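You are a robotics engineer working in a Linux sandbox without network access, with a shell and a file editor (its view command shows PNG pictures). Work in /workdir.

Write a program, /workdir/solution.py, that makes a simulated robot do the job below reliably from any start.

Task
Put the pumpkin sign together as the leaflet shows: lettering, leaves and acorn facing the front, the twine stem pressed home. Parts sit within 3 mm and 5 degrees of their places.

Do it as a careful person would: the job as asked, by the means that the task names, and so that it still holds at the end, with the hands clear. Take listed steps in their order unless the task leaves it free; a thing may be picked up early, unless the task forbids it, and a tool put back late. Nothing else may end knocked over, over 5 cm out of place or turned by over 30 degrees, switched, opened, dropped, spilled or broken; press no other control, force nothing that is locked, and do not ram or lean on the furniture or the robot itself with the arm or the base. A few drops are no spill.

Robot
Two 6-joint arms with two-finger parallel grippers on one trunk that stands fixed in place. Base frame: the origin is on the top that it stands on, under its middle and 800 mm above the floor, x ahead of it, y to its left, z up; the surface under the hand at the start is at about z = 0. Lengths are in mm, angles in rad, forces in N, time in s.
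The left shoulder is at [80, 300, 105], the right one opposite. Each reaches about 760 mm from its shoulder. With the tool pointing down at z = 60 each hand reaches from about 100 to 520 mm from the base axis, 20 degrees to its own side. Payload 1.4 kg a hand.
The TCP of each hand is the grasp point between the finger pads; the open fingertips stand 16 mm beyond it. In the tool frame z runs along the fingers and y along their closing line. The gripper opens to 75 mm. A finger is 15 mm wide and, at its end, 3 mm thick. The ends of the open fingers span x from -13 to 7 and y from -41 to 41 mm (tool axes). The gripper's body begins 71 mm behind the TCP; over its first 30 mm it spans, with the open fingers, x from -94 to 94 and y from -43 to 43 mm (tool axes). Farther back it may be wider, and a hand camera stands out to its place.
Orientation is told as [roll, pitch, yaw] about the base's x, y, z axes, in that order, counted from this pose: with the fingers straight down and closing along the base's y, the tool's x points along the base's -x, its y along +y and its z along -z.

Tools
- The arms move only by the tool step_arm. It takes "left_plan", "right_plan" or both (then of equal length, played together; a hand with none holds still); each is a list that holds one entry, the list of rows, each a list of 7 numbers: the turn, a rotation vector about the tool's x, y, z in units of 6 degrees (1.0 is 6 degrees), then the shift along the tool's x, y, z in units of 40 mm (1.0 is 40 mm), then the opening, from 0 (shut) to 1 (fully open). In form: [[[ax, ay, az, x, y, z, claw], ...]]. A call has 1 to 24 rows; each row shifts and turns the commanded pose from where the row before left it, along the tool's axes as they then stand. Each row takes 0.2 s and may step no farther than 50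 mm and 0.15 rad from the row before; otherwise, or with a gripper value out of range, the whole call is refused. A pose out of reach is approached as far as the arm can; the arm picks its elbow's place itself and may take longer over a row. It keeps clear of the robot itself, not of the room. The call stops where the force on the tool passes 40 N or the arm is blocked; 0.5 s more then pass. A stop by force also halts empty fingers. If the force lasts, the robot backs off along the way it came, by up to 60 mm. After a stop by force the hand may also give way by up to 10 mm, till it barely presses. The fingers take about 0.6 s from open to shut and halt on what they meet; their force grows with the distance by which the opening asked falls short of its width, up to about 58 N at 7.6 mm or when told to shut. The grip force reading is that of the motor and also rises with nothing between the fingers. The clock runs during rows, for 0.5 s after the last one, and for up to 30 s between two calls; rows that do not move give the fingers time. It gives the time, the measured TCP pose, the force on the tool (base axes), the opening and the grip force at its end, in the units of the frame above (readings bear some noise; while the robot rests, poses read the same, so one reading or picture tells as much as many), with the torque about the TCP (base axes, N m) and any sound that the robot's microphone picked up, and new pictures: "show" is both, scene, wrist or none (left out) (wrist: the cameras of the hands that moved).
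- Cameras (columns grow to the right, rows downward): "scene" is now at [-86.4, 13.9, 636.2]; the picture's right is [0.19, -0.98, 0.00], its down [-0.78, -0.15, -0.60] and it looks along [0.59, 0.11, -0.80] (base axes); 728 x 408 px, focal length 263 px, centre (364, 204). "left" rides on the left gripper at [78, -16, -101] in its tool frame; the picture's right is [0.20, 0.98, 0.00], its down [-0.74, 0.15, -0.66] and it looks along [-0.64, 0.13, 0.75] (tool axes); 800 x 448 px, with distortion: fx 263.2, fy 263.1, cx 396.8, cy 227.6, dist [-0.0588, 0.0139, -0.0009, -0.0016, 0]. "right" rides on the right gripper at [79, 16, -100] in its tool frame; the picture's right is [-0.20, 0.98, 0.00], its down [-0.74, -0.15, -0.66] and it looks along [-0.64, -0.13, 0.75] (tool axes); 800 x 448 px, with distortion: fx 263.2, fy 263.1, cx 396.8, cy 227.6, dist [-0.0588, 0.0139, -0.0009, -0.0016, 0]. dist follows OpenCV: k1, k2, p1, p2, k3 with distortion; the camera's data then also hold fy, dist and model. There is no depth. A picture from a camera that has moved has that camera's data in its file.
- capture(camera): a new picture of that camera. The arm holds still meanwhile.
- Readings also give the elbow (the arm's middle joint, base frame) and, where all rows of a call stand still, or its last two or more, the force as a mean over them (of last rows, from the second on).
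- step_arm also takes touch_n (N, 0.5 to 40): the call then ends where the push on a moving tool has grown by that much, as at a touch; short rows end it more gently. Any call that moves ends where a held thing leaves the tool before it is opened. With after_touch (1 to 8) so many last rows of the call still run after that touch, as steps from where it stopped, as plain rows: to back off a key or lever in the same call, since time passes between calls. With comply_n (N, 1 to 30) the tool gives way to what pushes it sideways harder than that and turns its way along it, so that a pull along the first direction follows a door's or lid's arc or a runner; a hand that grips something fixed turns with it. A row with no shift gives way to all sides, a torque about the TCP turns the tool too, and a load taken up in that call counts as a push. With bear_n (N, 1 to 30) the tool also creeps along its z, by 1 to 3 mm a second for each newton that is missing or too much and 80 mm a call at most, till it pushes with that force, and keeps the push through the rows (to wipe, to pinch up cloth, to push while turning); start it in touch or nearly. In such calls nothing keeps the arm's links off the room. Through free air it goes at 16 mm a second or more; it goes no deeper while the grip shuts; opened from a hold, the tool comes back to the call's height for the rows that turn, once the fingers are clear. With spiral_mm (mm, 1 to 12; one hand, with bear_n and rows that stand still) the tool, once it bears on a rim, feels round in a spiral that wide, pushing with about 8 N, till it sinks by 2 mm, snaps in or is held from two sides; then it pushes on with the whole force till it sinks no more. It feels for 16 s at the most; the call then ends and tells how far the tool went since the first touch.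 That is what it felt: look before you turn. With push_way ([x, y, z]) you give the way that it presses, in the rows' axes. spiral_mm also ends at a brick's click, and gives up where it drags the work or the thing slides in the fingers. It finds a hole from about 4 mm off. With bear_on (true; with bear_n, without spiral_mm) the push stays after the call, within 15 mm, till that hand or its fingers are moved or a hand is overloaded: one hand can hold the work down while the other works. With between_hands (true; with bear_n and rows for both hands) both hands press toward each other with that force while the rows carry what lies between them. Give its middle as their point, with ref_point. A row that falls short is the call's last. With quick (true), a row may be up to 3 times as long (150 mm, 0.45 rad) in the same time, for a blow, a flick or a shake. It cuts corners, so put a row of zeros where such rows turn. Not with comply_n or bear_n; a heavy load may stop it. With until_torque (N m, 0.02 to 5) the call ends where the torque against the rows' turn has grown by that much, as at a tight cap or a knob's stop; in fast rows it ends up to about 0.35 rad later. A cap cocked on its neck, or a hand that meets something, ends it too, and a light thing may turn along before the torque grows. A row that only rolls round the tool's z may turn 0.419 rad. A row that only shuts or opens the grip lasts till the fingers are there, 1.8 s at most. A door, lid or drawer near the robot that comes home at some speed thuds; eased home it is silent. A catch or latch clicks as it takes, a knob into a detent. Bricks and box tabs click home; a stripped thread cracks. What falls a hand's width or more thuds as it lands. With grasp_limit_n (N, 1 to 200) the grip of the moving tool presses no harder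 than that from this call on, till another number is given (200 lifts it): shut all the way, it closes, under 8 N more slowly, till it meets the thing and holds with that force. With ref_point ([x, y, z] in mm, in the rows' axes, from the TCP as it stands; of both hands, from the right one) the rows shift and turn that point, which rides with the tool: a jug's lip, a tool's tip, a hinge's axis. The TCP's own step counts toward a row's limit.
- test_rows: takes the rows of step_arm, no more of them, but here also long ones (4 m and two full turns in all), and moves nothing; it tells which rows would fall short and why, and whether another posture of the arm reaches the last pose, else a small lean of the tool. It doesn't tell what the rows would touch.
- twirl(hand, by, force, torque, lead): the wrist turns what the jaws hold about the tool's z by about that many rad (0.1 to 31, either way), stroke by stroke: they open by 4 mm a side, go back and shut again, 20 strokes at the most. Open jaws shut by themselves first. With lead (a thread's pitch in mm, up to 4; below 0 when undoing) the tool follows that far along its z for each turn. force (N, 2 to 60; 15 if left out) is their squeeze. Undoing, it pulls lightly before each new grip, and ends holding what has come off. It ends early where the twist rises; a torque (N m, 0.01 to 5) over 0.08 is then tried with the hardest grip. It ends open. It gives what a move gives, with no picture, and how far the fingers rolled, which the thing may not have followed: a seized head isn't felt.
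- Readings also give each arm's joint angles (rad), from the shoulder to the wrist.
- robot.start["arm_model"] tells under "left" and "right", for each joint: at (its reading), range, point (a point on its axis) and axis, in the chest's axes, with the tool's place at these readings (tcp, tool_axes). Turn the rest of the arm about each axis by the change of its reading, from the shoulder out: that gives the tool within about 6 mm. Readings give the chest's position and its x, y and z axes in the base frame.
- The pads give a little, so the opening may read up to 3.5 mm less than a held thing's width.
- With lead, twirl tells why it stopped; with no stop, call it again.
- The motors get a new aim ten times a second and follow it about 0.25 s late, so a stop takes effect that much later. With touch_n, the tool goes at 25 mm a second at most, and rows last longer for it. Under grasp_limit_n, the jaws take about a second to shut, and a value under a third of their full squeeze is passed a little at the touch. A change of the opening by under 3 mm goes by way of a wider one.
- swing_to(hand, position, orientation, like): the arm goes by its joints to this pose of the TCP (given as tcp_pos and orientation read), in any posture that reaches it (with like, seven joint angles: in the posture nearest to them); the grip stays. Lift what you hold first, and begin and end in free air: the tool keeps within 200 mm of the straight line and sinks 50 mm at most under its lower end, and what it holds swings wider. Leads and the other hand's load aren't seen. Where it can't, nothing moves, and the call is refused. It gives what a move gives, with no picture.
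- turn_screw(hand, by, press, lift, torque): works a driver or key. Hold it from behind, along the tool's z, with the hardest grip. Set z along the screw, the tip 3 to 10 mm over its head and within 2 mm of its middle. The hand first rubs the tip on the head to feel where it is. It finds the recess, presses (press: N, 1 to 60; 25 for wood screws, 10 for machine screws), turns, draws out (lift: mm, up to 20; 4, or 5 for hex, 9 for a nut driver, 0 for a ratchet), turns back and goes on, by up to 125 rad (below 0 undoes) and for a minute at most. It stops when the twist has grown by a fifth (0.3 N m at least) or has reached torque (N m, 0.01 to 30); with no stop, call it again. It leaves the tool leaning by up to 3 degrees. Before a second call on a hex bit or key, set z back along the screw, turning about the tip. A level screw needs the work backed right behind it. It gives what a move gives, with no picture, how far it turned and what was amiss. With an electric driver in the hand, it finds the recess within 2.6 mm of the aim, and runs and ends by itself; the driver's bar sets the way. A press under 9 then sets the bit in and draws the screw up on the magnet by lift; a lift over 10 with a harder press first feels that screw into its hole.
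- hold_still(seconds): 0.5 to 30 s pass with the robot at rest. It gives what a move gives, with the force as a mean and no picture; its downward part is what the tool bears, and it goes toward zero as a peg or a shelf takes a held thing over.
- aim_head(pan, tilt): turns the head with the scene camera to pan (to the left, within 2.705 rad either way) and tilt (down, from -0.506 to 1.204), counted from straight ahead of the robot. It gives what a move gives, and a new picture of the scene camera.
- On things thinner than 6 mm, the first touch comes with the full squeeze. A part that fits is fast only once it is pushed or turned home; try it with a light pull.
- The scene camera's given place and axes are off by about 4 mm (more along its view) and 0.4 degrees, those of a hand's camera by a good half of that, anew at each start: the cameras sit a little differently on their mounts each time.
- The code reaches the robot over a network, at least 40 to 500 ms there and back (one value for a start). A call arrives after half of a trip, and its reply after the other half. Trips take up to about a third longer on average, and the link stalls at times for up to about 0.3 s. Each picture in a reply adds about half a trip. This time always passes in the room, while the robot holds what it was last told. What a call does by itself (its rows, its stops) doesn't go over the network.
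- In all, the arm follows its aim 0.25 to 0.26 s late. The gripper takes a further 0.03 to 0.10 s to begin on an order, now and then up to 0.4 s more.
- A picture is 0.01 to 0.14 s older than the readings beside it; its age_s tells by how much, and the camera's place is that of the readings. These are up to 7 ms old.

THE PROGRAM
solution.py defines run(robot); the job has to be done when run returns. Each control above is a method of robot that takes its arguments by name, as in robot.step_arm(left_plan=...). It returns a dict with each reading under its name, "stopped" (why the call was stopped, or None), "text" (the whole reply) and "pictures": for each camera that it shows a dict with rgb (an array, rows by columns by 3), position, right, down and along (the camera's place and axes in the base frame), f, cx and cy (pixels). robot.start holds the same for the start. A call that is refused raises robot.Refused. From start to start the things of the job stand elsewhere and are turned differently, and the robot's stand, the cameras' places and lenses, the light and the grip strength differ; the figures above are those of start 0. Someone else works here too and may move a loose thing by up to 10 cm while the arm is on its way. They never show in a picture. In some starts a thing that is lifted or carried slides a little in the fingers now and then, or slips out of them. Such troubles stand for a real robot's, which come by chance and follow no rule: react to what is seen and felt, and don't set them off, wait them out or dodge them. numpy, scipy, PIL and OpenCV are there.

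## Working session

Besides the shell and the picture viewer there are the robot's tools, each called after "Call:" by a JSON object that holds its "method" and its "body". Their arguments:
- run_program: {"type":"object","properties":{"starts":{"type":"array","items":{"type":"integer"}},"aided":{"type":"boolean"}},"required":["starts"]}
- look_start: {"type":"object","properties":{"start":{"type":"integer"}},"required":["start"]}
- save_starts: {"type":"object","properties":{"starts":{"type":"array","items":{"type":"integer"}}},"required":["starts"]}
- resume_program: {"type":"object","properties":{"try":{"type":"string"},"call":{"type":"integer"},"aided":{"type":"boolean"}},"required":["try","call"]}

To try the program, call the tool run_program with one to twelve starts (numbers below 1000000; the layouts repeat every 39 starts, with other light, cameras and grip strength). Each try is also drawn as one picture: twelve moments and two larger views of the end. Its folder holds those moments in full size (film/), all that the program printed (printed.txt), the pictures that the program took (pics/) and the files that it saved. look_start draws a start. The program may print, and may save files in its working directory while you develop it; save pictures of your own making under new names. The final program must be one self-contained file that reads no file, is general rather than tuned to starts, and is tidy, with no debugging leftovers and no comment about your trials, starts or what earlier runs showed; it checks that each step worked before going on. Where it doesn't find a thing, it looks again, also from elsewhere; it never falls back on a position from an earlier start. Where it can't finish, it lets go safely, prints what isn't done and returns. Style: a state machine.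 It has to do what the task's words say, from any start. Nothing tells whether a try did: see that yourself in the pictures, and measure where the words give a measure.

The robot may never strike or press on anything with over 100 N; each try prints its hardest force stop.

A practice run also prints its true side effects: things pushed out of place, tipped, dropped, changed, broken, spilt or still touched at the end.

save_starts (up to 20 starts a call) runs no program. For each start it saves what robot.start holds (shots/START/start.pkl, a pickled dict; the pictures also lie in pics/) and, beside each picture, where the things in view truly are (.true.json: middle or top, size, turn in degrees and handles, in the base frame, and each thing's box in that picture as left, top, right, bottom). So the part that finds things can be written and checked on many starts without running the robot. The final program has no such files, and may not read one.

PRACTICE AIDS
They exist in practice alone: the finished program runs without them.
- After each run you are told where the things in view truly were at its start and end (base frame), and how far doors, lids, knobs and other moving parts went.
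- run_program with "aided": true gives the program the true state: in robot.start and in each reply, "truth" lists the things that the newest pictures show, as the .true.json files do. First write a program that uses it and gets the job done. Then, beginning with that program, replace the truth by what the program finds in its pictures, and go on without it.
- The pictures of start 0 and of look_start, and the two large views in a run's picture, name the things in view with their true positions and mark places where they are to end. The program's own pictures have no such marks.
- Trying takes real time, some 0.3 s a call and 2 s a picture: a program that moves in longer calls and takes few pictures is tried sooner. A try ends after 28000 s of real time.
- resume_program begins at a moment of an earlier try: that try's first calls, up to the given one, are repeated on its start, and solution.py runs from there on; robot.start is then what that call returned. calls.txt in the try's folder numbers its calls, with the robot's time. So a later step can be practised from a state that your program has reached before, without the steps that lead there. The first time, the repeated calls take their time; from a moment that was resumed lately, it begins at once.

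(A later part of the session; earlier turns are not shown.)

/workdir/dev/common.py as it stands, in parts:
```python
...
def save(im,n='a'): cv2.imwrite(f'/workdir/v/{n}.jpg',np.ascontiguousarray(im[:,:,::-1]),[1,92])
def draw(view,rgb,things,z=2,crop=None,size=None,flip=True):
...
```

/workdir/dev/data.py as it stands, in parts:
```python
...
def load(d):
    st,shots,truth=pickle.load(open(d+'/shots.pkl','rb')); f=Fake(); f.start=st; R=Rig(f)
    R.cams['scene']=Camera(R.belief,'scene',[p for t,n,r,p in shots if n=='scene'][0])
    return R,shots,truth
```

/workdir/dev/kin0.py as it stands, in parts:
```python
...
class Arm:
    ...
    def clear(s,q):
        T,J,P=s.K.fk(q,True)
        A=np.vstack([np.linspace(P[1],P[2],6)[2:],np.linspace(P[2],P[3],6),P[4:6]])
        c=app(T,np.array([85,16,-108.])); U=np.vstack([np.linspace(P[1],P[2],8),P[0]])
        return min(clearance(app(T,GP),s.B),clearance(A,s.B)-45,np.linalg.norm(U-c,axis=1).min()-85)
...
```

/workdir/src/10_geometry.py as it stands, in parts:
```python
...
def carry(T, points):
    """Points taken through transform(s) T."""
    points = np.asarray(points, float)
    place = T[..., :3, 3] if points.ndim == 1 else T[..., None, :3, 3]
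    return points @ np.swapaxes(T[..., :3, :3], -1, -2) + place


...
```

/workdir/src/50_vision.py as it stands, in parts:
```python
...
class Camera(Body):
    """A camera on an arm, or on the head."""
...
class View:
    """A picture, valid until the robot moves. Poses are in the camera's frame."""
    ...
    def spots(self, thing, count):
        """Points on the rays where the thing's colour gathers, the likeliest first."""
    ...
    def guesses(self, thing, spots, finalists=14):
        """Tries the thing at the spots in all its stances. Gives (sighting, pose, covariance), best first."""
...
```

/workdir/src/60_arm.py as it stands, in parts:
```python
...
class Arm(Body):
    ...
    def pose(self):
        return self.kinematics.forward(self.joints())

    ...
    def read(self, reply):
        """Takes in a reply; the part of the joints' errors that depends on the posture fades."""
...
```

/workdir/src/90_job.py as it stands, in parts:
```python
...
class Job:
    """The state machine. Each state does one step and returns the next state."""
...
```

```bash
cd /workdir; cat src/60_arm.py src/70_room.py src/75_grasps.py
```

```text
# ---------------------------------------------------------------- the arms

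FULL_OPENING = 75.0


class Trouble(Exception):
    """A step did not work; the state machine takes stock and tries again."""


class Lost(Trouble):
    """A part is not where it was thought to be."""

    def __init__(self, part):
        super().__init__(f"the {part.name} is not where it should be")
        self.part = part


class Arm(Body):
    """One arm. Poses and joint angles are true ones, except the readings and the aim."""

    OFFSET, STANCE = 0.02, 0.002

    def __init__(self, robot, belief, name):
        start = robot.start
        self.robot, self.name, self.side = robot, name, 1 if name == "left" else -1
        self.kinematics = Kinematics(start["arm_model"][name], np.array(start["chest position"]))
        self.offsets, self.stance, self.lead = np.zeros((3, 6))
        super().__init__(belief, None, None, np.eye(6) * self.OFFSET ** 2)
        self.stance_slot = belief.reserve(np.eye(6) * self.STANCE ** 2, self.correct_stance)
        self.angles, self.load, self.grasp, self.bound_for = None, None, None, ()
        self.read(start)
        self.aim, self.opening = self.reading, min(self.width, FULL_OPENING)

    def correct(self, step):
        self.offsets = self.offsets + step

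    def correct_stance(self, step):
        self.stance = self.stance + step

    def joints(self):
        return self.angles + self.offsets + self.stance

    def pose(self):
        return self.kinematics.forward(self.joints())

    def sway(self):
        rows = self.belief.rows(self.slot) + self.belief.rows(self.stance_slot)
        return self.kinematics.jacobian(self.joints()) @ rows

    def read(self, reply):
        """Takes in a reply; the part of the joints' errors that depends on the posture fades."""
        R = Rotation.from_euler("xyz", reply[self.name + "_orientation"]).as_matrix()
        self.reading = frame(R @ FINGERS_DOWN, reply[self.name + "_tcp_pos"])
        self.width = reply[self.name + "_width"]
        self.force = np.array(reply[self.name + "_wrist_force"])
        angles = self.kinematics.inverse(self.reading)
        if self.angles is not None:
            kept = math.exp(-np.abs(angles - self.angles).max() / 0.3)
            self.shake(kept, self.STANCE * math.sqrt(1 - kept ** 2))
        self.angles = angles

    def shake(self, kept, sigma):
        self.stance = self.stance * kept
        self.belief.redefine(self.stance_slot, kept * self.belief.rows(self.stance_slot), np.eye(6) * sigma ** 2)

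    def aim_for(self, q):
        return self.kinematics.forward(q - self.offsets - self.stance + self.lead)

    def drive(self, aims, pace=1.0, **options):
        """Takes the commanded pose through the aims. Tells whether the calls ran to their end."""
        rows = []
        for aim in aims:
            step = step_between(self.aim, aim)
            count = int(max(np.linalg.norm(step[:3]) / 45, np.linalg.norm(step[3:]) / 0.14) / pace) + 1
            for pose in blend(self.aim, aim, count):
                step = step_between(self.aim, pose)
                rows.append(np.r_[step[3:] / math.radians(6), step[:3] / 40, self.opening / FULL_OPENING].tolist())
                self.aim = pose
        for first in range(0, len(rows), 24):
            try:
                reply = self.robot.step_arm(**{self.name + "_plan": [rows[first:first + 24]]}, **options)
            except self.robot.Refused as refusal:
                self.read(self.robot.hold_still(seconds=0.5))
                self.aim = self.reading
                raise Trouble(f"the {self.name} arm refused a move: {refusal}")
            self.read(reply)
            self.said = reply["text"]
            if reply["stopped"] or "out of reach" in reply["text"]:
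                self.aim, self.lead = self.reading, np.zeros(6)
                return False
        return True

    def follow(self, path):
        """Goes through free air along a row of postures."""
        self.lead = np.zeros(6)
        postures = [np.linspace(a, b, int(np.abs(b - a).max() / 0.07) + 2)[1:] for a, b in zip(path, path[1:])]
        if not self.drive(self.aim_for(np.concatenate(postures))):
            raise Trouble(f"the {self.name} arm was stopped on its way")

    def slide(self, T, pace=0.3):
        """Goes straight to the pose T."""
        if not self.drive([self.aim_for(self.kinematics.inverse(T))], pace):
            raise Trouble(f"the {self.name} hand was stopped")

    def settle(self, T, point=(0, 0, 0), within=1.0, slack=Z * 0, tries=8):
        """Leads the aim against friction and sag until a point of the tool is where T has it.

        An error along slack counts only by a third. Tells whether it got there.
        """
        goal = self.kinematics.inverse(T)
        self.slide(T)
        for _ in range(tries):
            pose = self.pose()
            miss = carry(T, point) - carry(pose, point)
            turn = np.linalg.norm(step_between(pose, T)[3:])
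            if np.linalg.norm(miss - slack * (miss @ slack) * 2 / 3) < within and turn < 0.015 * within + 0.008:
                return True
            self.lead = np.clip(self.lead + 0.7 * (goal - self.joints()), -0.04, 0.04)
            self.slide(T)
        return False

    def trim(self, T):
        """Leads the aim against what the tool is off sideways from T, leaving the height alone."""
        level = shift(z=self.pose()[2, 3] - T[2, 3]) @ T
        self.lead = np.clip(self.lead + 0.5 * (self.kinematics.inverse(level) - self.joints()), -0.04, 0.04)

    def way_up(self):
        """Postures that lift the hand straight out of whatever is around it."""
        T, path = self.pose(), [self.joints()]
        out = unit((T[:3, 3] - self.kinematics.base) * (1, 1, 0))
        leans = rot(np.outer(np.arange(0, 1.2, 0.05), np.cross(out, Z)))
        for share in np.linspace(0.2, 1, 5):
            q = self.kinematics.inverse(frame(leans @ T[:3, :3], T[:3, 3] + 190 * share * Z - 30 * share ** 2 * out))
            path += list(q[self.kinematics.slack(q) > 0.1][:1])
        return path

    def grip(self, opening, force=200):
        """Opens or shuts the fingers and waits for them."""
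        self.opening = min(opening, FULL_OPENING)
        self.drive([self.aim] * (3 if opening else 6), grasp_limit_n=force)

    def balls(self, q, opening):
        """Balls that cover the arm in posture(s) q: centres, radii and how many are of the upper arm."""
        T, places, axes = self.kinematics.chain(q)
        base, shoulder, elbow, wrist, knuckle = (places[..., k, :] for k in range(5))
        crook = elbow + 55 * unit(np.cross(wrist - elbow, axes[..., 2, :]))
        links = [(base - 60 * Z, 52), (shoulder, 56)]
        links += [(shoulder + (elbow - shoulder) * share, 44) for share in (0.25, 0.5, 0.75)]
        links += [(elbow, 58)] + [(crook + (wrist - crook) * share, 42) for share in (0.05, 0.3, 0.55, 0.8, 1)]
        links += [((wrist + knuckle) / 2, 42), (knuckle, 44)]
        hand = self.hand_balls(opening)
        centres = np.concatenate([np.stack([place for place, _ in links], -2), carry(T, hand[:, :3])], -2)
        return centres, np.r_[[radius for _, radius in links], hand[:, 3]]

    def hand_balls(self, opening, with_wrist=False):
        finger = FINGER_BALLS + (0, opening / 2, 0, 0)
        wrist = np.r_[-self.kinematics.hand, 50].reshape(1, 4)[:with_wrist]
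        return np.r_[wrist, [(87, -18 * self.side, -108, 24)], HAND_BALLS, finger, finger * (1, -1, 1, 1)]


# ---------------------------------------------------------------- keeping clear

ROOMY = 22.0


def box_gaps(points, frames, halves):
    """Signed distance of each point from the nearest box."""
    back = inv(frames).astype(np.float32)
    flat = points.reshape(-1, 3).astype(np.float32)
    beyond = np.abs(back[:, :3, :3] @ flat.T + back[:, :3, 3:]) - halves[:, :, None].astype(np.float32)
    gaps = np.sqrt(np.square(np.maximum(beyond, 0)).sum(1)) + np.minimum(beyond.max(1), 0)
    return gaps.min(0).reshape(points.shape[:-1])


def ball_gaps(points, centres, radii):
    """Distance of each point from the nearest ball."""
    squares = (np.square(points).sum(-1)[..., None] + np.square(centres).sum(-1)[..., None, :]
               - 2 * points @ np.swapaxes(centres, -1, -2))
    return (np.sqrt(np.maximum(squares, 0)) - radii).min(-1)


class Room:
    """The obstacles around the arms, and ways between them."""

    def __init__(self, arms, things, random):
        self.arms, self.things, self.random = arms, things, random

    def other(self, arm):
        return self.arms[self.arms[0] is arm]

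    def boxes(self, ignore=(), placed=None):
        """Frames and half sizes of all obstacles; placed gives things other poses than they have."""
        poses = {thing: thing.pose() for thing in self.things.values() if thing.known} | (placed or {})
        leaflet, rest = self.things["leaflet"], self.things["rest"]
        back = leaflet.pose()[0, 3] + 225 if leaflet.known else 640
        left = carry(rest.pose(), REST.points)[:, 1].max() + 25 if rest.known else 2000
        low, high = np.array([
            [(-160, -45, 0), (35, 45, 800)],                        # the head's post
            [(back, -2000, 0), (2000, 2000, 2000)],                 # glassware, wall and shelves
            [(130, left, 0), (back, 3000, 150)],                    # the crates beyond the rest
            [(back - 290, left + 90, 0), (back, 3000, 300)],
        ], float).transpose(1, 0, 2)
        frames, halves = [frame(p=(low + high) / 2)], [(high - low) / 2]
        for thing, T in poses.items():
            if thing not in ignore:
                frames.append(T @ thing.shape.boxes)
                halves.append(thing.shape.halves)
        return np.concatenate(frames), np.concatenate(halves)

    def gaps(self, arm, q, opening=None, placed=None, alone=False):
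        """The distance of each of the arm's balls from anything, in posture(s) q.

        What it holds counts as part of it. With alone, neither that nor the other arm counts.
        """
        centres, radii = arm.balls(q, arm.width if opening is None else opening)
        other = self.other(arm)
        if arm.load and not alone:
            dots = carry(arm.kinematics.forward(q) @ arm.load.local, arm.load.shape.dots)
            centres, radii = np.concatenate([centres, dots], -2), np.r_[radii, np.ones(dots.shape[-2])]
        ignore = {arm.load, other.load if alone else None} - set(placed or ())
        gaps = np.minimum(box_gaps(centres, *self.boxes(ignore, placed)), centres[..., 2])
        if not alone:
            for posture in other.joints(), *other.bound_for:
                gaps = np.minimum(gaps, ball_gaps(centres, *other.balls(posture, other.width)))
        own = ball_gaps(centres[..., 11:, :], centres[..., :5, :], radii[:5] + 12)
        gaps[..., 11:] = np.minimum(gaps[..., 11:], own)
        return (gaps - radii)[..., 2:]

    def gap(self, arm, q, opening=None):
        return self.gaps(arm, q, opening).min(-1)

    def route(self, arm, goal, opening=None):
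        """A row of postures from the present one to goal, or None."""
        start = arm.joints()
        ends = np.array([start, goal])
        leeway = self.gap(arm, ends, opening) - 1.5

        def free(a, b):
            q = np.linspace(a, b, int(np.abs(b - a).max() / 0.04) + 3)[1:-1]
            need = np.minimum((leeway + 45 * np.abs(q[:, None] - ends).max(-1)).min(1), ROOMY)
            return bool(np.all(self.gap(arm, q, opening) > need))

        if free(start, goal):
            return [start, goal]
        share = self.random.uniform(0, 1, (400, 1)).round(1)
        vias = start + share * (goal - start) + (0, -0.25, -0.1, 0, 0, 0)
        vias += self.random.normal(size=(400, 6)) * self.random.uniform(0.05, 0.55, (400, 1))
        backs, ups = grid((0, 30, 70), (0, 25, 60, 110))
        poses = arm.kinematics.forward(ends)[:, None]
        away = arm.kinematics.inverse(upright(0, 0, ups, 0 * ups) @ poses @ upright(0, 0, -backs, 0 * backs))
        vias = np.r_[vias, away.reshape(-1, 6)]
        vias = vias[arm.kinematics.slack(vias) > 0.06]
        vias = vias[self.gap(arm, vias, opening) > ROOMY]
        vias = vias[np.argsort(np.linalg.norm(vias - start, axis=1) + np.linalg.norm(vias - goal, axis=1))]
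        outward, inward = [], []
        for via in vias[:150]:
            legs = free(start, via), free(via, goal)
            if all(legs):
                return [start, via, goal]
            outward += [via] * legs[0]
            inward += [via] * legs[1]
        return next(([start, a, b, goal] for a in outward[:20] for b in inward[:20] if free(a, b)), None)

    def travel(self, arm, goal):
        path = self.route(arm, goal)
        if path is None:
            raise Trouble(f"the {arm.name} arm finds no free way")
        arm.follow(path)

    def vantages(self, camera, target, distance, side, about=(), floor=0, count=5000):
        """Postures that show target from about that distance and that side, the best first.

        The things in about may stand in the line of sight; the hand stays above floor.
        """
        arm, random = camera.parent, self.random
        ways = unit(unit(side) + random.normal(size=(count, 3)) * random.uniform(0.05, 0.7, (count, 1)))
        spans = distance * random.uniform(0.85, 1.6, count)
        aside = random.uniform(-0.8, 0.8, count)
        rays = unit(np.c_[aside, 0.35 * np.abs(aside) - random.uniform(0.42, 0.55, count), np.ones(count)])
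        across = unit(np.cross(ways, random.normal(size=(count, 3))))
        level = unit(np.cross(rays, Y))
        R = (np.stack([-ways, across, np.cross(-ways, across)], -1)
             @ np.stack([rays, level, np.cross(rays, level)], -2))
        eyes = target + ways * spans[:, None]
        q = arm.kinematics.inverse(frame(R, eyes) @ inv(camera.local))
        cost = angle_between(ways, side) + 1.5 * np.log(spans / distance) + 0.1 * np.abs(q - arm.joints()).sum(1)
        order = np.argsort(cost)
        order = order[arm.kinematics.slack(q[order]) > 0.15][:300]
        other = self.other(arm)
        sight = target + (eyes[order] - target)[:, None] * np.linspace(0.15, 1, 16)[:, None]
        clear = np.minimum(box_gaps(sight, *self.boxes(about)),
                           ball_gaps(sight, *other.balls(other.joints(), other.width))).min(1) > 8
        centres, radii = arm.balls(q[order], arm.width)
        clear &= (centres[..., 2] - radii)[:, 6:].min(1) > floor + ROOMY
        return q[order[clear & (self.gap(arm, q[order]) > ROOMY + 6)]]


# ---------------------------------------------------------------- ways to hold things

APPROACH = 45.0
NEVER = -math.inf


class Grasp(NamedTuple):
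    """The tool's pose on a part, what speaks against it, the part's width there and the opening.

    With swivel, the shutting fingers turn the part that far in its hole.
    """
    pose: np.ndarray
    cost: float
    width: float
    opening: float
    swivel: float = 0.0

    def reach(self):
        return turned(2, self.swivel) @ self.pose


def grasps(points, closing, along, beyond, costs, width, opening):
    """Grasps with the fingertips that far beyond the points, each with the hand both ways round."""
    points, closing, along = np.broadcast_arrays(points, closing, along)
    return [Grasp(T @ shift(-1, 0, beyond - 16), cost, width, opening) for way in (closing, -closing)
            for T, cost in zip(frame(np.stack([np.cross(way, along), way, along], -1), points), costs)]


def downward(tilt):
    """Directions in the plane of the sign: straight down, leant towards +x by tilt."""
    return np.c_[np.sin(tilt), 0 * tilt, -np.cos(tilt)]


def foot_grasps():
    """One finger in the slot, the other outside."""
    wall, tilt = grid((-24.3, 24.3), np.linspace(-0.6, 0.6, 7))
    return grasps(np.c_[0 * wall, wall, 0 * wall + 22], Y, downward(tilt), 7, np.abs(tilt), 29.5, 42)


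def board_grasps():
    x, z, tilt = grid(np.arange(-60, 61, 15), (95, 110, 122, 134), np.linspace(-1.5, 1.5, 21))
    return grasps(np.c_[x, 0 * x, z], Y, downward(tilt), 14, np.abs(x) / 40, 18, 44)


def round_grasps(height, tilts, beyond, width, opening, cost=0.0):
    """Grasps across a round part, from all sides."""
    turn, tilt = grid(np.arange(24) * math.pi / 12, tilts)
    R = spin(2, turn)
    along = (R @ downward(tilt)[..., None])[..., 0]
    costs = cost + 0.4 * np.abs(tilt - np.median(tilts))
    return grasps(height * Z, R[..., 1], along, beyond, costs, width, opening)


def leaf_grasps(side):
    """The leaves pinched flat."""
    bearing, lean = grid((0.15, 0.4, 0.65, 0.9), np.linspace(-1.2, 1.2, 13))
    costs = 0.4 * lean ** 2 + 0.5 * np.abs(bearing - 0.4)
    return grasps(14 * Z - 39 * downward(-side * bearing), Y, downward(-side * (bearing + lean)), 5, costs, 5, 26)


# The grasps by which a part can be put in its place, and others that only serve to pick it up.
HOLDS = {"foot": foot_grasps(), "board": board_grasps(), "stem": round_grasps(27, np.linspace(0.2, 2, 10), 6.5, 20, 36),
         "acorn spray": leaf_grasps(-1), "leaf spray": leaf_grasps(1)}
BY_COLLAR = round_grasps(6.5, np.linspace(0.8, 2.4, 9), 5, 15, 28)
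BY_PEG = round_grasps(-10, np.linspace(0.8, 2.8, 9), 3, 6, 18, 0.8)
BY_ENDS = [grasp for height in (8, 20, 38) for grasp in round_grasps(height, np.linspace(0.6, 2.7, 8), 5, 21, 33, 0.3)]
SNATCHES = {"foot": [], "board": [], "stem": BY_ENDS + BY_PEG,
            "acorn spray": BY_COLLAR + BY_PEG, "leaf spray": BY_COLLAR + BY_PEG}
RISE = {"foot": 20.0, "board": 27.0, "stem": 27.0, "acorn spray": 27.0, "leaf spray": 27.0}


def best_first(merits):
    return [k for k in np.argsort(-merits) if merits[k] > NEVER]


class Planner:
    """Chooses hands and grasps for taking a part to one of its equally good goal poses."""

    def __init__(self, room, part, goals):
        self.room, self.part, self.goals, self.holds = room, part, goals, HOLDS[part.name]
        self.placeable = {arm: self.placing(arm, self.holds).max(0) for arm in room.arms}

    def merits(self, arm, T, options):
        """How good each grasp is on the part at T, from the approach to the lift; 3 at best."""
        tools, merits = T @ np.array([grasp.reach() for grasp in options]), np.full(len(options), NEVER)
        q = arm.kinematics.inverse(np.array([tools, tools @ shift(z=-APPROACH / 2), tools @ shift(z=-APPROACH),
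                                             shift(z=RISE[self.part.name]) @ tools]))
        slack, openings = arm.kinematics.slack(q).min(0), np.array([grasp.opening for grasp in options])
        for opening in set(openings[slack > 0.06]):
            able = (slack > 0.06) & (openings == opening)
            gaps = self.room.gaps(arm, q[:3, able], opening, {self.part: T}, alone=True).min(0)
            fingers, body = gaps[:, -2 * len(FINGER_BALLS):].min(1), gaps[:, :-2 * len(FINGER_BALLS)].min(1)
            merit = np.minimum(fingers / 3.5, 1) + np.minimum(body / 15, 1) + np.minimum(slack[able] / 0.25, 1)
            merits[able] = np.where((fingers > 0) & (body > 0), merit, NEVER)
        return merits

    def placing(self, arm, options):
        """The merit of each grasp at each goal."""
        return np.array([self.merits(arm, T, options) for T in self.goals])

    def picks(self, T):
        """All ways to pick the part up at T, as (merit, arm, grasp, the merit of placing it so)."""
        swivels = np.radians((-50, -35, -18, 18, 35)) if "spray" in self.part.name and T[2, 2] > 0.98 else ()
        options = self.holds + [grasp._replace(cost=grasp.cost + 0.2 + 0.4 * abs(swivel), opening=66, swivel=swivel)
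                                for swivel in swivels for grasp in self.holds] + SNATCHES[self.part.name]
        found = []
        for arm in self.room.arms:
            merits = self.merits(arm, T, options) - [grasp.cost for grasp in options]
            placeable = np.r_[np.tile(self.placeable[arm], len(swivels) + 1), np.full(len(options), NEVER)]
            found += [(merits[k], arm, options[k], placeable[k]) for k in best_first(merits)]
        return sorted(found, key=lambda pick: -pick[0])

    def best_pick(self, T):
        """The best (arm, grasp) that leads to a goal, at once or by one handover, or None."""
        picks = self.picks(T)
        best, merit = None, 0.6
        for picking, arm, grasp, placing in picks:
            if picking + placing - 3 > merit:
                best, merit = (arm, grasp), picking + placing - 3
        for picking, arm, grasp, _ in picks[:40 * (self.part.name != "foot")]:
            if picking - 0.9 > merit:
                for taking, _, _ in itertools.islice(self.meetings(arm, grasp, merit + 3.9 - picking), 1):
                    best, merit = (arm, grasp), picking + taking - 3.9
        return best

    def meetings(self, giver, held, least=0.6):
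        """Handovers from the grasp held, as (merit, the taker's grasp, the part's pose), the best first."""
        taker, shape = self.room.other(giver), self.part.shape
        merits = self.placeable[taker] - [grasp.cost for grasp in self.holds]
        able = np.nonzero(merits > least)[0]
        if not len(able):
            return
        tools = np.array([self.holds[k].pose for k in able])
        theirs, mine = giver.hand_balls(held.opening, True), taker.hand_balls(self.holds[0].opening, True)
        centres = carry(np.array([tools, tools @ shift(z=-APPROACH / 2)]), mine[:, :3])
        apart = (ball_gaps(centres, carry(held.pose, theirs[:, :3]), theirs[:, 3]) - mine[:, 3]).min((0, 2))
        merits = merits[able] + np.minimum(apart / 12, 1) - 1
        for k in best_first(np.where((apart > 3) & (merits > least), merits, NEVER))[:6]:
            for T in self.venues(giver, held, self.holds[able[k]])[:3]:
                yield merits[k], self.holds[able[k]], T

    def venues(self, giver, held, grasp, count=3000):
        """Poses of the part in free air that suit both hands' grasps, the best first."""
        taker, random = self.room.other(giver), self.room.random
        places = random.uniform((200, -130, 130), (400, 130, 420), (count, 3))
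        poses = frame(Rotation.random(count, random).as_matrix(), places) @ frame(p=-held.pose[:3, 3])
        for rounds_left in (1, 0):
            ways = [arm.kinematics.inverse(np.array([poses @ tool, poses @ tool @ shift(z=-APPROACH)]))
                    for arm, tool in ((giver, held.pose), (taker, grasp.pose))]
            slack = np.minimum(giver.kinematics.slack(ways[0]), taker.kinematics.slack(ways[1])).min(0)
            best = np.argsort(-slack)[:150]
            if rounds_left:
                poses = np.repeat(poses[best], 8, 0) @ nudge(random.normal(size=(1200, 6)) * ([15] * 3 + [0.2] * 3))
        poses, slack, ways = poses[best], slack[best], [q[:, best] for q in ways]
        if slack[0] < 0.15:
            return []
        whole = carry(poses, self.part.shape.dots)
        (mine, radii), (theirs, sizes) = giver.balls(ways[0][0], 40), taker.balls(ways[1][0], 40)
        gaps = [self.room.gaps(arm, q, 40, alone=True).min((0, 2)) for arm, q in zip((giver, taker), ways)]
        gaps += [np.minimum(box_gaps(whole, *self.room.boxes((self.part,))), whole[..., 2]).min(1),
                 (ball_gaps(mine[:, :13], theirs, sizes) - radii[:13]).min(1)]
        gap = np.min(gaps, 0)
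        merits = np.minimum(slack, 0.5) + np.minimum(gap / 150, 0.3)
        return poses[best_first(np.where((slack > 0.15) & (gap > ROOMY), merits, NEVER))]
```

```bash
cd /workdir; cat src/80_eyes.py src/85_hands.py src/90_job.py; cat dev/common.py dev/harness.py dev/lay.py dev/r3.py
```

```text
# ---------------------------------------------------------------- looking about

TRIMMINGS = "leaf spray", "acorn spray", "stem"
STOWED = np.array([0.6, -0.55, 1.45, 1.3, 0, 0])
TILT = 0.97


class Eyes:
    """Takes the cameras to where they see things, and keeps the belief up to date."""

    def __init__(self, robot, belief, room):
        self.robot, self.belief, self.room, self.things = robot, belief, room, room.things
        self.hands = {arm: Camera(belief, arm.name, robot.start["pictures"][arm.name], arm) for arm in room.arms}
        self.head = None

    def aim_head(self, pan=0.0, tilt=TILT):
        self.head = Camera(self.belief, "scene", self.robot.aim_head(pan=pan, tilt=tilt)["pictures"]["scene"])

    def look(self, arm=None):
        """A picture from a hand or, without one, from the head, checked against all known things."""
        reply = self.robot.hold_still(seconds=0.5)
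        for each in self.room.arms:
            each.read(reply)
        camera = self.hands[arm] if arm else self.head
        view = View(camera, self.robot.capture(camera=camera.name)["pictures"][camera.name], self.room)
        for thing in self.things.values():
            if thing.known and (arm or thing.name not in TRIMMINGS):
                view.follow(thing)
        for thing in view.missed:
            if thing.parent is None:
                view.discover(thing, self.near(view, thing, carry(thing.pose(), HABITS[thing.name].anchor), 130)[:2])
        return view

    @staticmethod
    def near(view, thing, place, within):
        """The spots of the thing's colour on rays that pass near a place."""
        spots, eye = view.spots(thing, 20), view.camera.pose()[:3, 3]
        return spots[np.linalg.norm(np.cross(unit(spots - eye), place - eye), axis=1) < within]

    def stow(self, arm):
        posture = STOWED * (arm.side, 1, 1, 1, 1, 1)
        if np.abs(arm.joints() - posture).max() > 0.1:
            self.room.travel(arm, posture)

    def station(self, arm, target, distance, side, about=(), floor=0):
        """Takes a hand's camera to where it sees target from that side. Tells whether it could."""
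        for posture in self.room.vantages(self.hands[arm], target, distance, np.array(side), about, floor)[:4]:
            path = self.room.route(arm, posture)
            if path:
                arm.follow(path)
                return True
        return False

    def visit(self, target, distance, side, about=()):
        """A view of target from the nearer hand that is free, or None."""
        for arm in sorted(self.room.arms, key=lambda arm: arm.side * (40 - target[1])):
            if not arm.load:
                if not self.room.other(arm).load:
                    self.stow(self.room.other(arm))
                floor = 0 if all(thing.known for thing in self.things.values()) else 55
                if self.station(arm, target, distance, side, about, floor):
                    return self.look(arm)
        return None

    def overviews(self):
        """Views of the whole work place: from the head, then from the hands, ever farther afield."""
        for arm in self.room.arms:
            if not arm.load:
                self.stow(arm)
        yield self.look()
        tray = self.things["tray"]
        middle = tray.middle() if tray.known else np.array([300, -150, 0])
        for offset, side in (((70, 0, 0), (-0.2, 0, 1)), ((120, -140, 0), (-0.3, 0.3, 1)), ((40, 170, 0), (-0.2, 0, 1)),
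                             ((-110, 0, 0), (0, 0.4, 1)), ((220, -90, 0), (-0.4, -0.4, 1)),
                             ((60, 420, 0), (-0.4, -0.2, 1)), ((0, -190, 0), (-0.4, -0.3, 1))):
            view = self.visit(middle + offset, 320, side, (tray,))
            if view:
                yield view

    def find(self, thing):
        """Looks for a thing all over the work place."""
        thing.known, tried = False, []
        for view in self.overviews():
            if thing.name not in TRIMMINGS:
                if view.discover(thing, view.spots(thing, 3)):
                    return
                continue
            leads = []
            for spot in view.spots(thing, 5):
                for sighting, _, _ in view.guesses(thing, [spot], 4)[:1]:
                    place = carry(view.camera.pose() @ sighting.pose, HABITS[thing.name].anchor)
                    if sighting.rating > 0.15 * sighting.length and sighting.share > 0.4:
                        leads.append((sighting.rating / sighting.length, place))
            for _, place in sorted(leads, key=lambda lead: -lead[0])[:2]:
                if all(np.linalg.norm((place - other)[:2]) > 25 for other in tried):
                    tried.append(place)
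                    if self.inspect(thing, place):
                        return
        raise Trouble(f"the {thing.name} is not to be seen")

    def inspect(self, thing, place):
        """Takes close-ups of a place until two in a row agree on how the thing lies there."""
        thing.known, misses = False, 0
        for side in (-0.25, 0, 1), (-0.45, -0.5, 1), (-0.45, 0.5, 1), (0.2, 0, 1), (-0.8, 0, 1):
            before = thing.pose() if thing.known else None
            view = self.visit(place, 175, side, (thing, self.things["tray"]))
            if view is None:
                continue
            if before is None:
                view.discover(thing, self.near(view, thing, place, 45)[:2])
            if thing not in view.seen:
                misses += 1
                if misses > 2 * thing.known + 1:
                    break
            elif before is not None and np.linalg.norm(carry(before, thing.shape.middle) - thing.middle()) < 12:
                return True
            else:
                place = thing.middle()
        thing.known = False
        return False


# ---------------------------------------------------------------- handling

class Hands:
    """Picks parts up, passes them over, sets them down and fits them."""

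    def __init__(self, room, eyes):
        self.room, self.eyes = room, eyes

    def reach(self, arm, T):
        self.room.travel(arm, arm.kinematics.inverse(T))

    def expect(self, arm, part):
        """Looks at the part through that hand's camera; it has to be there."""
        for _ in range(2):
            if part in self.eyes.look(arm).seen:
                return
        raise Lost(part)

    def take(self, arm, part, grasp):
        """Closes in on the part, correcting by sight, and shuts the fingers on it."""
        planned = part.pose()
        arm.grip(grasp.opening)
        self.reach(arm, planned @ grasp.reach() @ shift(z=-APPROACH))
        for back in APPROACH, 20:
            arm.settle(part.pose() @ grasp.reach() @ shift(z=-back), within=2)
            self.expect(arm, part)
            if np.linalg.norm(carry(planned, part.shape.middle) - part.middle()) > 15:
                raise Trouble(f"the {part.name} has moved")
        arm.settle(part.pose() @ grasp.reach() @ shift(z=-7), within=1.5, slack=Z)
        arm.settle(part.pose() @ grasp.reach(), within=1.2)
        arm.grip(0)
        log("take", arm.name, part.name, "width", arm.width, "miss", step_between(part.pose() @ grasp.reach(), arm.pose()))
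        if not max(grasp.width - 6, 0.6) < arm.width < grasp.width + 5:
            arm.grip(grasp.opening)
            self.back_off(arm)
            raise Lost(part)

    def hold(self, arm, part, grasp):
        """Notes that the part now rides in this hand."""
        part.restart(inv(grasp.pose), sigmas_about(grasp.pose, (1.5, 1, 1.5), 0.05), arm)
        part.play = sigmas_about(grasp.pose, (2.5, 1, 2.5), (0.08, 0.15, 0.08))
        arm.load, arm.grasp = part, grasp._replace(swivel=0, opening=min(grasp.opening, grasp.width + 24))

    def back_off(self, arm):
        arm.slide(arm.pose() @ shift(z=-APPROACH))

    def let_go(self, arm):
        """Takes the strain out of the arm and opens the fingers."""
        arm.slide(arm.pose())
        arm.grip(arm.grasp.opening)
        arm.load = None

    def pick(self, arm, part, grasp):
        self.eyes.stow(self.room.other(arm))
        self.take(arm, part, grasp)
        self.hold(arm, part, grasp)
        start = arm.pose()
        for height in np.arange(8, RISE[part.name] + 9, 8):
            arm.slide(shift(z=height) @ start)
            arm.trim(shift(z=height) @ start)
        log("lifted", (arm.pose() - start)[:3, 3], arm.force, arm.width)
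        self.expect(arm, part)

    def hand_over(self, giver, grasp, T):
        part, taker = giver.load, self.room.other(giver)
        self.eyes.stow(taker)
        self.reach(giver, T @ inv(part.local))
        giver.settle(T @ inv(part.local), within=2)
        self.expect(giver, part)
        self.take(taker, part, grasp)
        self.let_go(giver)
        self.hold(taker, part, grasp)
        self.back_off(giver)
        self.expect(taker, part)
        self.eyes.look(giver)
        self.eyes.stow(giver)

    def set_down(self, arm, T):
        """Puts what the hand holds on the table, at T."""
        part = arm.load
        self.reach(arm, shift(z=RISE[part.name]) @ T @ inv(part.local))
        arm.settle(shift(z=RISE[part.name]) @ T @ inv(part.local), within=2)
        self.eyes.look(arm)
        arm.settle(shift(z=7) @ T @ inv(part.local), part.local[:3, 3], 2)
        arm.slide(shift(z=-5) @ T @ inv(part.local), 0.1)
        log("set down", step_between(T, part.pose()), arm.force)
        self.let_go(arm)
        habit = HABITS[part.name]
        T = nearest_stance(T, part.pose(), habit.anchor)
        part.restart(T, habit.looseness(T, 4, 0.06))
        part.play = habit.looseness(T, 6, 0.12)
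        self.back_off(arm)
        self.eyes.look(arm)

    def fit(self, arm, host, seat):
        """Puts the held part's peg or tab into the host, where it comes to rest at seat."""
        part, watcher = arm.load, self.room.other(arm)
        depth = TAB if part.name == "board" else PEG
        tip = np.zeros(3) if part.name == "board" else -PEG * Z

        def tool(height):
            return host.pose() @ shift(z=height) @ seat @ inv(part.local)

        def offset():
            return carry(part.seen_from(host)[0], tip) - carry(seat, tip)

        self.eyes.stow(watcher)
        self.reach(arm, tool(depth + 22))
        arm.settle(tool(depth + 22), within=2)
        self.expect(arm, part)
        arm.bound_for = arm.kinematics.inverse(np.array([tool(0), tool(0) @ shift(z=-APPROACH)]))
        mouth = carry(host.pose() @ seat, tip + (depth + 5) * Z)
        watcher.grip(0)
        watched = self.eyes.station(watcher, mouth, 200 if part.name == "board" else 135, (-1, 0, 0.5), (host, part))
        arm.bound_for = ()
        log("watched", watched, self.eyes.hands[watcher].pose()[:3, 3] - mouth)
        for attempt in range(5):
            for height in (12, 5, 4, 4)[attempt > 0:]:
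                self.eyes.look(watcher)
                self.eyes.look(arm)
                log("hover", offset(), step_between(seat, part.seen_from(host)[0])[3:])
                if height < 5 and np.linalg.norm(offset()[:2]) < 0.8:
                    break
                arm.settle(tool(depth + height), carry(part.local, tip), 0.7, Z)
            for height in np.arange(depth + 1, depth - 12, -3):
                arm.slide(tool(height))
                log("  down", height, offset(), arm.force)
                arm.trim(tool(height))
            arm.shake(1, 0.002)
            part.loosen(part.play / 9)
            self.eyes.look(watcher)
            log("after", offset())
            if offset()[2] < depth - 4:
                break
        else:
            raise Trouble(f"the {part.name} does not go in")
        for height in np.arange(depth - 12, -12, -4):
            arm.slide(tool(height))
            log("  in", height, offset(), arm.force)
        self.eyes.look(watcher)
        log("bottom", offset(), step_between(seat, part.seen_from(host)[0])[3:])
        if offset()[2] > 1 or part.name == "stem":
            way = arm.pose()[:3, :3].T @ -Z
            arm.drive([arm.aim] * 10, bear_n=15, push_way=way.tolist())
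            log("bear", arm.said)
            arm.aim = arm.reading
            arm.shake(1, 0.003)
            self.eyes.look(watcher)
            log("pressed", offset(), step_between(seat, part.seen_from(host)[0])[3:])
        self.let_go(arm)
        part.play = sigmas_about(frame(p=tip + depth / 2 * Z), (1, 1, 3), (0.04, 0.04, 0.2 if tip.any() else 0.02))
        part.restart(seat, part.play / 4, host)
        self.back_off(arm)
        self.eyes.look(watcher)
        self.eyes.look(arm)
        log("fitted", part.name, step_between(seat, part.local))


# ---------------------------------------------------------------- the job

SHAPES = {"tray": TRAY, "foot": FOOT, "rest": REST, "board": BOARD, "leaf spray": LEAF_SPRAY,
          "acorn spray": ACORN_SPRAY, "stem": STEM, "leaflet": LEAFLET}
ORDER = "board", "stem", "acorn spray", "leaf spray"


class Job:
    """The state machine. Each state does one step and returns the next state."""

    def __init__(self, robot):
        belief = Belief()
        self.arms = [Arm(robot, belief, name) for name in ("left", "right")]
        self.things = {name: Thing(belief, name, shape) for name, shape in SHAPES.items()}
        self.room = Room(self.arms, self.things, np.random.default_rng(0))
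        self.eyes = Eyes(robot, belief, self.room)
        self.hands = Hands(self.room, self.eyes)
        self.site, self.part, self.done = None, None, set()

    def run(self):
        state, troubles = self.wake, 0
        while state:
            log("STATE", state.__name__, self.part and self.part.name)
            try:
                state = state()
            except Trouble as trouble:
                print(trouble)
                troubles += 1
                state = self.choose if troubles < 1 else None

    def wake(self):
        self.eyes.aim_head()
        for arm in self.arms:
            arm.follow(arm.way_up() + [STOWED * (arm.side, 1, 1, 1, 1, 1)])
            self.eyes.look(arm).check_fingers()
            arm.grip(0)
        return self.survey

    def survey(self):
        things = self.things
        view = self.eyes.look()
        for name in "foot", "tray", "rest", "leaflet":
            if not things[name].known and not view.discover(things[name], view.spots(things[name], 3)):
                self.eyes.find(things[name])
        board = things["board"]
        board.play = sigmas((1, 0.5, 0.5), (0.04, 0.01, 0.01))
        board.restart(shift(z=REST_TOP - TAB), board.play, things["rest"])
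        board.known = True
        for name in TRIMMINGS:
            if not things[name].known:
                self.eyes.find(things[name])
        foot = things["foot"]
        sites = upright(np.arange(130, 400, 10), 0, 0, np.full(27, -math.pi / 2))
        gaps = box_gaps(carry(sites, FOOT.dots), *self.room.boxes((foot,))).min(1)
        self.site = sites[np.argmax(np.minimum(gaps, 25) - np.abs(sites[:, 0, 3] - 260) / 20)]
        return self.choose

    def goals(self, part):
        if part.name == "foot":
            return [self.site, self.site @ turned(2, math.pi)]
        return [self.host(part).pose() @ seat for seat in self.seats(part)]

    def host(self, part):
        return self.things["foot" if part.name == "board" else "board"]

    def seats(self, part):
        if part.name == "board":
            return [shift(z=FOOT_TOP - TAB) @ turned(2, math.pi * (self.things["foot"].pose()[0, 1] < 0))]
        turns = np.arange(24) * math.pi / 12 if part.name == "stem" else [0]
        return [shift(*HOLES[part.name]) @ turned(2, turn) for turn in turns]

    def choose(self):
        self.part = next((self.things[name] for name in ("foot", *ORDER) if name not in self.done), None)
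        if self.part is None:
            return self.finish
        return self.deliver if isinstance(self.part.parent, Arm) else self.fetch

    def fetch(self):
        part = self.part
        if self.eyes.visit(part.middle(), 175 if part.name in TRIMMINGS else 260, (-0.5, 0, 1), (part, part.parent)) is None:
            raise Trouble("no view")
        pick = Planner(self.room, part, self.goals(part)).best_pick(part.pose())
        if pick is None:
            raise Trouble(f"no way to pick up the {part.name}")
        self.hands.pick(pick[0], part, pick[1])
        return self.deliver

    def deliver(self):
        part, arm = self.part, self.part.parent
        planner = Planner(self.room, part, self.goals(part))
        merits = planner.placing(arm, [arm.grasp])[:, 0]
        if merits.max() > 1:
            best = np.argmax(merits)
            if part.name == "foot":
                self.hands.set_down(arm, planner.goals[best])
            else:
                self.hands.fit(arm, self.host(part), self.seats(part)[best])
            self.done.add(part.name)
            return self.choose
        for _, grasp, T in planner.meetings(arm, arm.grasp):
            self.hands.hand_over(arm, grasp, T)
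            return self.deliver
        raise Trouble("no handover")

    def finish(self):
        for arm in self.arms:
            self.eyes.stow(arm)


def run(robot):
    Job(robot).run()
import sys,os,pickle,json,glob,time
os.environ.setdefault('OMP_NUM_THREADS','1');os.environ.setdefault('OPENBLAS_NUM_THREADS','1')
sys.path.insert(0,'/workdir')
for _f in sorted(glob.glob('/workdir/src/*.py')): exec(compile(open(_f).read(),_f,'exec'))
from mont import grid as grid_
np.set_printoptions(suppress=True,linewidth=170,precision=3)
def cam_T(p): return frame(Rotation.from_matrix(np.c_[p['right'],p['down'],p['along']]).as_matrix(),p['position'])
def read_T(r,h): return frame(Rotation.from_euler('xyz',r[h+'_orientation']).as_matrix()@FINGERS_DOWN,r[h+'_tcp_pos'])
def Km(p): return np.array([[p['f'],0,p['cx']],[0,p.get('fy',p['f']),p['cy']],[0,0,1.]])
def proj_raw(p,P):
    x=P[...,0]/P[...,2];y=P[...,1]/P[...,2];k1,k2,p1,p2,_=p.get('dist',np.zeros(5));r=x*x+y*y;s=1+k1*r+k2*r*r
    return np.stack([(x*s+2*p1*x*y+p2*(r+2*x*x))*p['f']+p['cx'],(y*s+p1*(r+2*y*y)+2*p2*x*y)*p.get('fy',p['f'])+p['cy']],-1)
def ortho(p,Tcam,Tplane,xr,yr,res):
    u,v=np.meshgrid(np.arange(xr[0],xr[1],res),np.arange(yr[1],yr[0],-res))
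    P=carry(inv(Tcam)@Tplane,np.c_[u.ravel(),v.ravel(),0*u.ravel()]); uv=proj_raw(p,P).astype('f4'); uv[P[:,2]<10]=-9
    uv=uv.reshape(u.shape+(2,)); return cv2.remap(p['rgb'],uv[...,0],uv[...,1],cv2.INTER_CUBIC)
def gam(im,g=.7): return (255*(np.clip(im,0,255)/255.)**g).astype('uint8')
def save(im,n='a'): cv2.imwrite(f'/workdir/v/{n}.jpg',np.ascontiguousarray(im[:,:,::-1]),[1,92])
def draw(view,rgb,things,z=2,crop=None,size=None,flip=True):
    im=cv2.resize(gam(rgb),None,fx=z,fy=z,interpolation=cv2.INTER_CUBIC); c=view.camera
    for t in things:
        if isinstance(t,tuple): mesh,T=t
        else:
            if not t.known: continue
            view.attend(t); mesh,T=t.shape,t.seen_from(c)[0]
        m=Marks(view,mesh,T,2.5/min(z,2)*1.5)
        for u in (c.project(carry(T,m.places))+.5)*z-.5: cv2.circle(im,(int(round(u[0])),int(round(u[1]))),1 if z>2 else 0,(0,255,0),-1)
    if crop is not None:
        u=np.clip(c.project(carry(inv(c.pose()),crop))*z,np.array(size)/2,np.array(im.shape[1::-1])-np.array(size)/2); im=cv2.getRectSubPix(im,size,(float(int(u[0])),float(int(u[1]))))
    return np.ascontiguousarray(im[::-1,::-1]) if flip and c.parent else im
import pickle, time
class Log:
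    """dev: records every reply"""
    def __init__(s, robot):
        s.r = robot; s.log = [('start', {}, robot.start)]; s.start = robot.start; s.Refused = robot.Refused; s.notes = []
    def __getattr__(s, n):
        f = getattr(s.r, n)
        def g(**k):
            r = f(**k); s.log.append((n, k, r)); return r
        return g
    def save(s): pickle.dump(s.log, open('log.pkl', 'wb'))
NAMES={'slotted sign foot':'foot','pumpkin-shaped sign board':'board','sign rest':'rest','sign trimmings board':'tray','twine stem':'stem','leaf spray':'leaf spray','acorn spray':'acorn spray','sign leaflet':'leaflet'}
def truth_poses(things):
    out={}
    for t in things:
        n=NAMES.get(t['name'])
        if not n: continue
        c=np.array(t['centre']); y=math.radians(t['yaw'])
        if n in('foot','rest','tray'): out[n]=upright(c[0],c[1],0,y)
        elif n=='board': out[n]=upright(c[0],c[1],c[2]-80,y)
        elif n=='leaflet': out[n]=upright(c[0],c[1],0,y)@shift(0,-96,3)@turned(0,-LEAFLET_LEAN)
        elif n=='leaf spray': out[n]=upright(*c,y)@shift(-9.5,0,-26.5)
        elif n=='stem' and t['tilt']<10: out[n]=upright(*c,y)@shift(0,0,-14)
        else: out[n]=upright(*c,y)@turned(0,math.pi/2)@shift(0,0,-20)
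    return out
def layout(n):
    T={}
    for f in sorted(glob.glob(f'/workdir/shots/{n}/pics/*true.json')):
        j=json.load(open(f)); j=j['things'] if isinstance(j,dict) else j
        for t in j: T[t['name']]=t
    for d in RUNS:
        if d.endswith(f'start{n}'): T.update(pickle.load(open(d+'/shots.pkl','rb'))[2])
    return T
exec(open('/workdir/dev/data.py').read()); exec(open('/workdir/dev/lay.py').read())
R,shots,truth=load(RUNS[2]); TH=R.things; 
ST={73:resting((-0.64, 0.71, 0.3), 9),66:resting((0.34, 0.85, 0.41), 11),99:resting((0, -1, -0.16), 9.7)}; ST[63]=ST[66]; ST[37]=ST[73]
def setup(n):
    T=layout(n); P=truth_poses(T.values())
    if 'rest' not in P or 'tray' not in P: return
    P['board']=P['rest']@shift(z=7); P['leaf spray']=P['tray']@shift(-10,-60,25)
    for k,S in(('acorn spray',None),('twine stem',shift(z=11.6)@turned(0,1.635))):
        t=T[k]
        if t['tilt']<10: continue
        S=ST[t['tilt']] if S is None else S; S=turned(2,math.radians(t['yaw'])-yaw_of(S))@S; sh=TH[NAMES[k]].shape
        P[NAMES[k]]=frame(p=(np.array(t['centre'])-carry(S,sh.middle))*(1,1,0))@S
    P.setdefault('leaflet',upright(450,0,3,-1.57)@turned(0,-LEAFLET_LEAN))
    for k,t in TH.items(): t.restart(P[k],sigmas(1,.01)); t.known=True
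    return P
if __name__=='__main__':
  for n in range(39):
    P=setup(n)
    if not P: continue
    t0=time.time(); S=[]
    for x in range(130,400,10):
        F=upright(x,0,0,-math.pi/2); d=carry(F,FOOT.dots); S.append((min(box_gaps(d,*R.room.boxes((TH['foot'],TH['acorn spray']))).min(),25)-abs(x-260)/20,x,F))
    g,x,F=max(S,key=lambda s:s[0]); row='%d x%d g%.0f'%(n,x,g+abs(x-260)/20); B=F@shift(z=12)
    for name in('foot','board','stem','acorn spray','leaf spray'):
        t=TH[name]; goals={'foot':[F,F@turned(2,math.pi)],'board':[B]}.get(name) or [B@shift(*HOLES[name])@turned(2,a) for a in(np.arange(12)*math.pi/6 if name=='stem' else [0])]
        PL=Planner(R.room,t,goals); pk=PL.best_pick(t.pose()); row+=' | %s'%name[:2]
        if pk:
            arm,g=pk; row+=' %s%.1f-%.1f'%(arm.name[0],PL.merits(arm,t.pose(),[g])[0],g.cost); m=PL.placing(arm,[g._replace(swivel=0,opening=HOLDS[name][0].opening)]).max()
            row+=' P%.1f'%m if m>1.5 else '>%.1f'%next(PL.meetings(arm,g),[-9])[0]
        else:
            pk=PL.picks(t.pose()); row+=' NONE %d %.1f'%(len(pk),pk[0][0] if pk else 0)
        t.restart(goals[0],sigmas(1,.01))
    print(row,'%.0fs'%(time.time()-t0),flush=True)
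```

```bash
cd /workdir; cat > dev/replay.py <<'EOF'
exec(open('/workdir/dev/common.py').read())
def log(*a): print(*a)
class Fake:
    Refused=Exception
    def __init__(s,start): s.start=start
_C={}
def looks(run):
    d=glob.glob('/workdir/runs/%s*'%run); assert len(d)==1,d
    if d[0] not in _C: _C.clear(); _C[d[0]]=pickle.load(open(d[0]+'/looks.pkl','rb'))
    return _C[d[0]]
def restore(run,n,state=None):
    start,L,calls=looks(run); s=L[n]; job=Job(Fake(start)); B=job.eyes.belief
    pic=dict(s['pic'],rgb=cv2.imdecode(s['jpg'],1)); st=L[state] if state is not None else s
    while len(B.cov)<len(s['cov']): job.eyes.head=Camera(B,'scene',pic if s['cam']=='scene' else start['pictures']['scene'])
    B.cov=s['cov'].astype(float); B.cov+=np.eye(len(B.cov))*1e-9
    for a,(an,of,sn,w) in zip(job.arms,s['arms']): a.angles,a.offsets,a.stance,a.width=an,of,sn,w
    by={a.name:a for a in job.arms}|job.things
    for k,(kn,p,loc,play) in st['things'].items():
        t=job.things[k]; t.known,t.parent,t.local,t.play=kn,by.get(p),loc,play
        if isinstance(t.parent,Arm): t.parent.load=t
    cam=job.eyes.head if s['cam']=='scene' else job.eyes.hands[by[s['cam']]]
    cam.local=s['camlocal']; view=View(cam,pic,job.room); cam.wood=s['wood']; cam.note_wood=lambda x:None; view=View(cam,pic,job.room)
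    return job,view,pic['rgb']
EOF
cat > dev/p1.py <<'EOF'
exec(open('/workdir/dev/replay.py').read())
ims=[]
for n in range(len(looks('012')[1])):
    job,view,rgb=restore('012',n); t=job.things['leaf spray']
    sp=view.spots(t,5); print(n,view.camera.name,view.camera.pose()[:3,3],view.camera.wood,sp.tolist())
    for spot in sp:
        for s,T,_ in view.guesses(t,[spot],4)[:1]: print('    ',s.support,s.rating,s.length,s.share,carry(view.camera.pose()@s.pose,(9,0,42)))
    if n in(2,3,4,8): ims.append(draw(view,rgb,job.things.values(),1))
save(grid_([cv2.resize(i,(800,448)) for i in ims],2))
EOF
python dev/p1.py; cat mont.py | head -20
```

```text
0 left [132.818 330.335 348.158] [ 0.45 -0.35  4.3 ] []
1 right [ 131.675 -329.219  348.411] [ 0.443 -0.444  4.28 ] []
2 scene [-87.8   0.1 632.9] [ 0.441 -0.419  4.213] [[260.0, 376.0, 67.0], [232.0, -308.0, 67.0]]
     0.71836495 31.25520565115346 154.0 1.0 [267.81  371.341  49.044]
     0.571469 6.8725962266355065 148.0 1.0 [ 241.599 -329.721   26.509]
3 scene [-87.572   0.13  636.85 ] [ 0.441 -0.419  4.214] [[260.0, 376.0, 67.0], [232.0, -308.0, 67.0]]
     0.7511179 20.839302245277842 130.0 1.0 [265.649 371.489  50.732]
     0.61904764 7.471674974467877 42.0 0.515625 [ 244.495 -322.24    33.469]
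4 right [ 198.637 -313.703  185.161] [ 0.406 -0.393  4.301] [[236.0, -308.0, 67.0]]
     0.71721995 59.3647254669237 453.0 0.9588477366255144 [ 238.403 -305.994   62.579]
5 right [ 166.918 -370.038  170.666] [ 0.404 -0.395  4.126] [[232.0, -308.0, 67.0]]
     0.90932316 59.730900722882495 438.0 0.9354838709677419 [ 236.35  -305.212   66.704]
6 right [ 318.458 -327.38   282.827] [ 0.406 -0.394  4.146] []
7 right [ 335.117 -381.388  261.645] [ 0.41  -0.396  4.165] []
8 right [ 296.785 -161.596  285.031] [ 0.41  -0.397  4.142] []
9 right [ 207.232 -208.563  266.86 ] [ 0.41  -0.394  4.169] [[232.0, -308.0, 67.0]]
     0.40950236 76.40793207567577 226.0 0.7653846153846153 [ 233.263 -322.126   30.679]
10 right [ 416.556 -497.926  256.758] [ 0.411 -0.394  4.182] []
11 left [281.243 123.179 280.062] [ 0.392 -0.381  4.209] []
12 right [ 190.487 -581.89   261.608] [ 0.411 -0.395  4.184] [[228.0, -344.0, 67.0]]
     0.7832688 3.920881169475283 58.0 0.29559748427672955 [ 235.041 -303.7     35.779]
import sys,cv2,numpy as np,pickle
def grid(ims,cols):
    h=max(i.shape[0] for i in ims);w=max(i.shape[1] for i in ims)
    rows=(len(ims)+cols-1)//cols
    G=np.zeros((rows*h,cols*w,3),np.uint8)
    for k,i in enumerate(ims): G[k//cols*h:k//cols*h+i.shape[0],k%cols*w:k%cols*w+i.shape[1]]=i
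    return G
if __name__=='__main__':
    for b in range(0,39,8):
        ims=[]
        for s in range(b,min(b+8,39)):
            d=pickle.load(open(f'shots/{s}/start.pkl','rb'))
            im=d['pictures']['scene']['rgb'][:,:,::-1].copy()
            cv2.putText(im,str(s),(5,25),0,0.9,(0,255,255),2)
            ims.append(im)
        cv2.imwrite(f'v/m{b}.jpg',grid(ims,2),[1,92])
```

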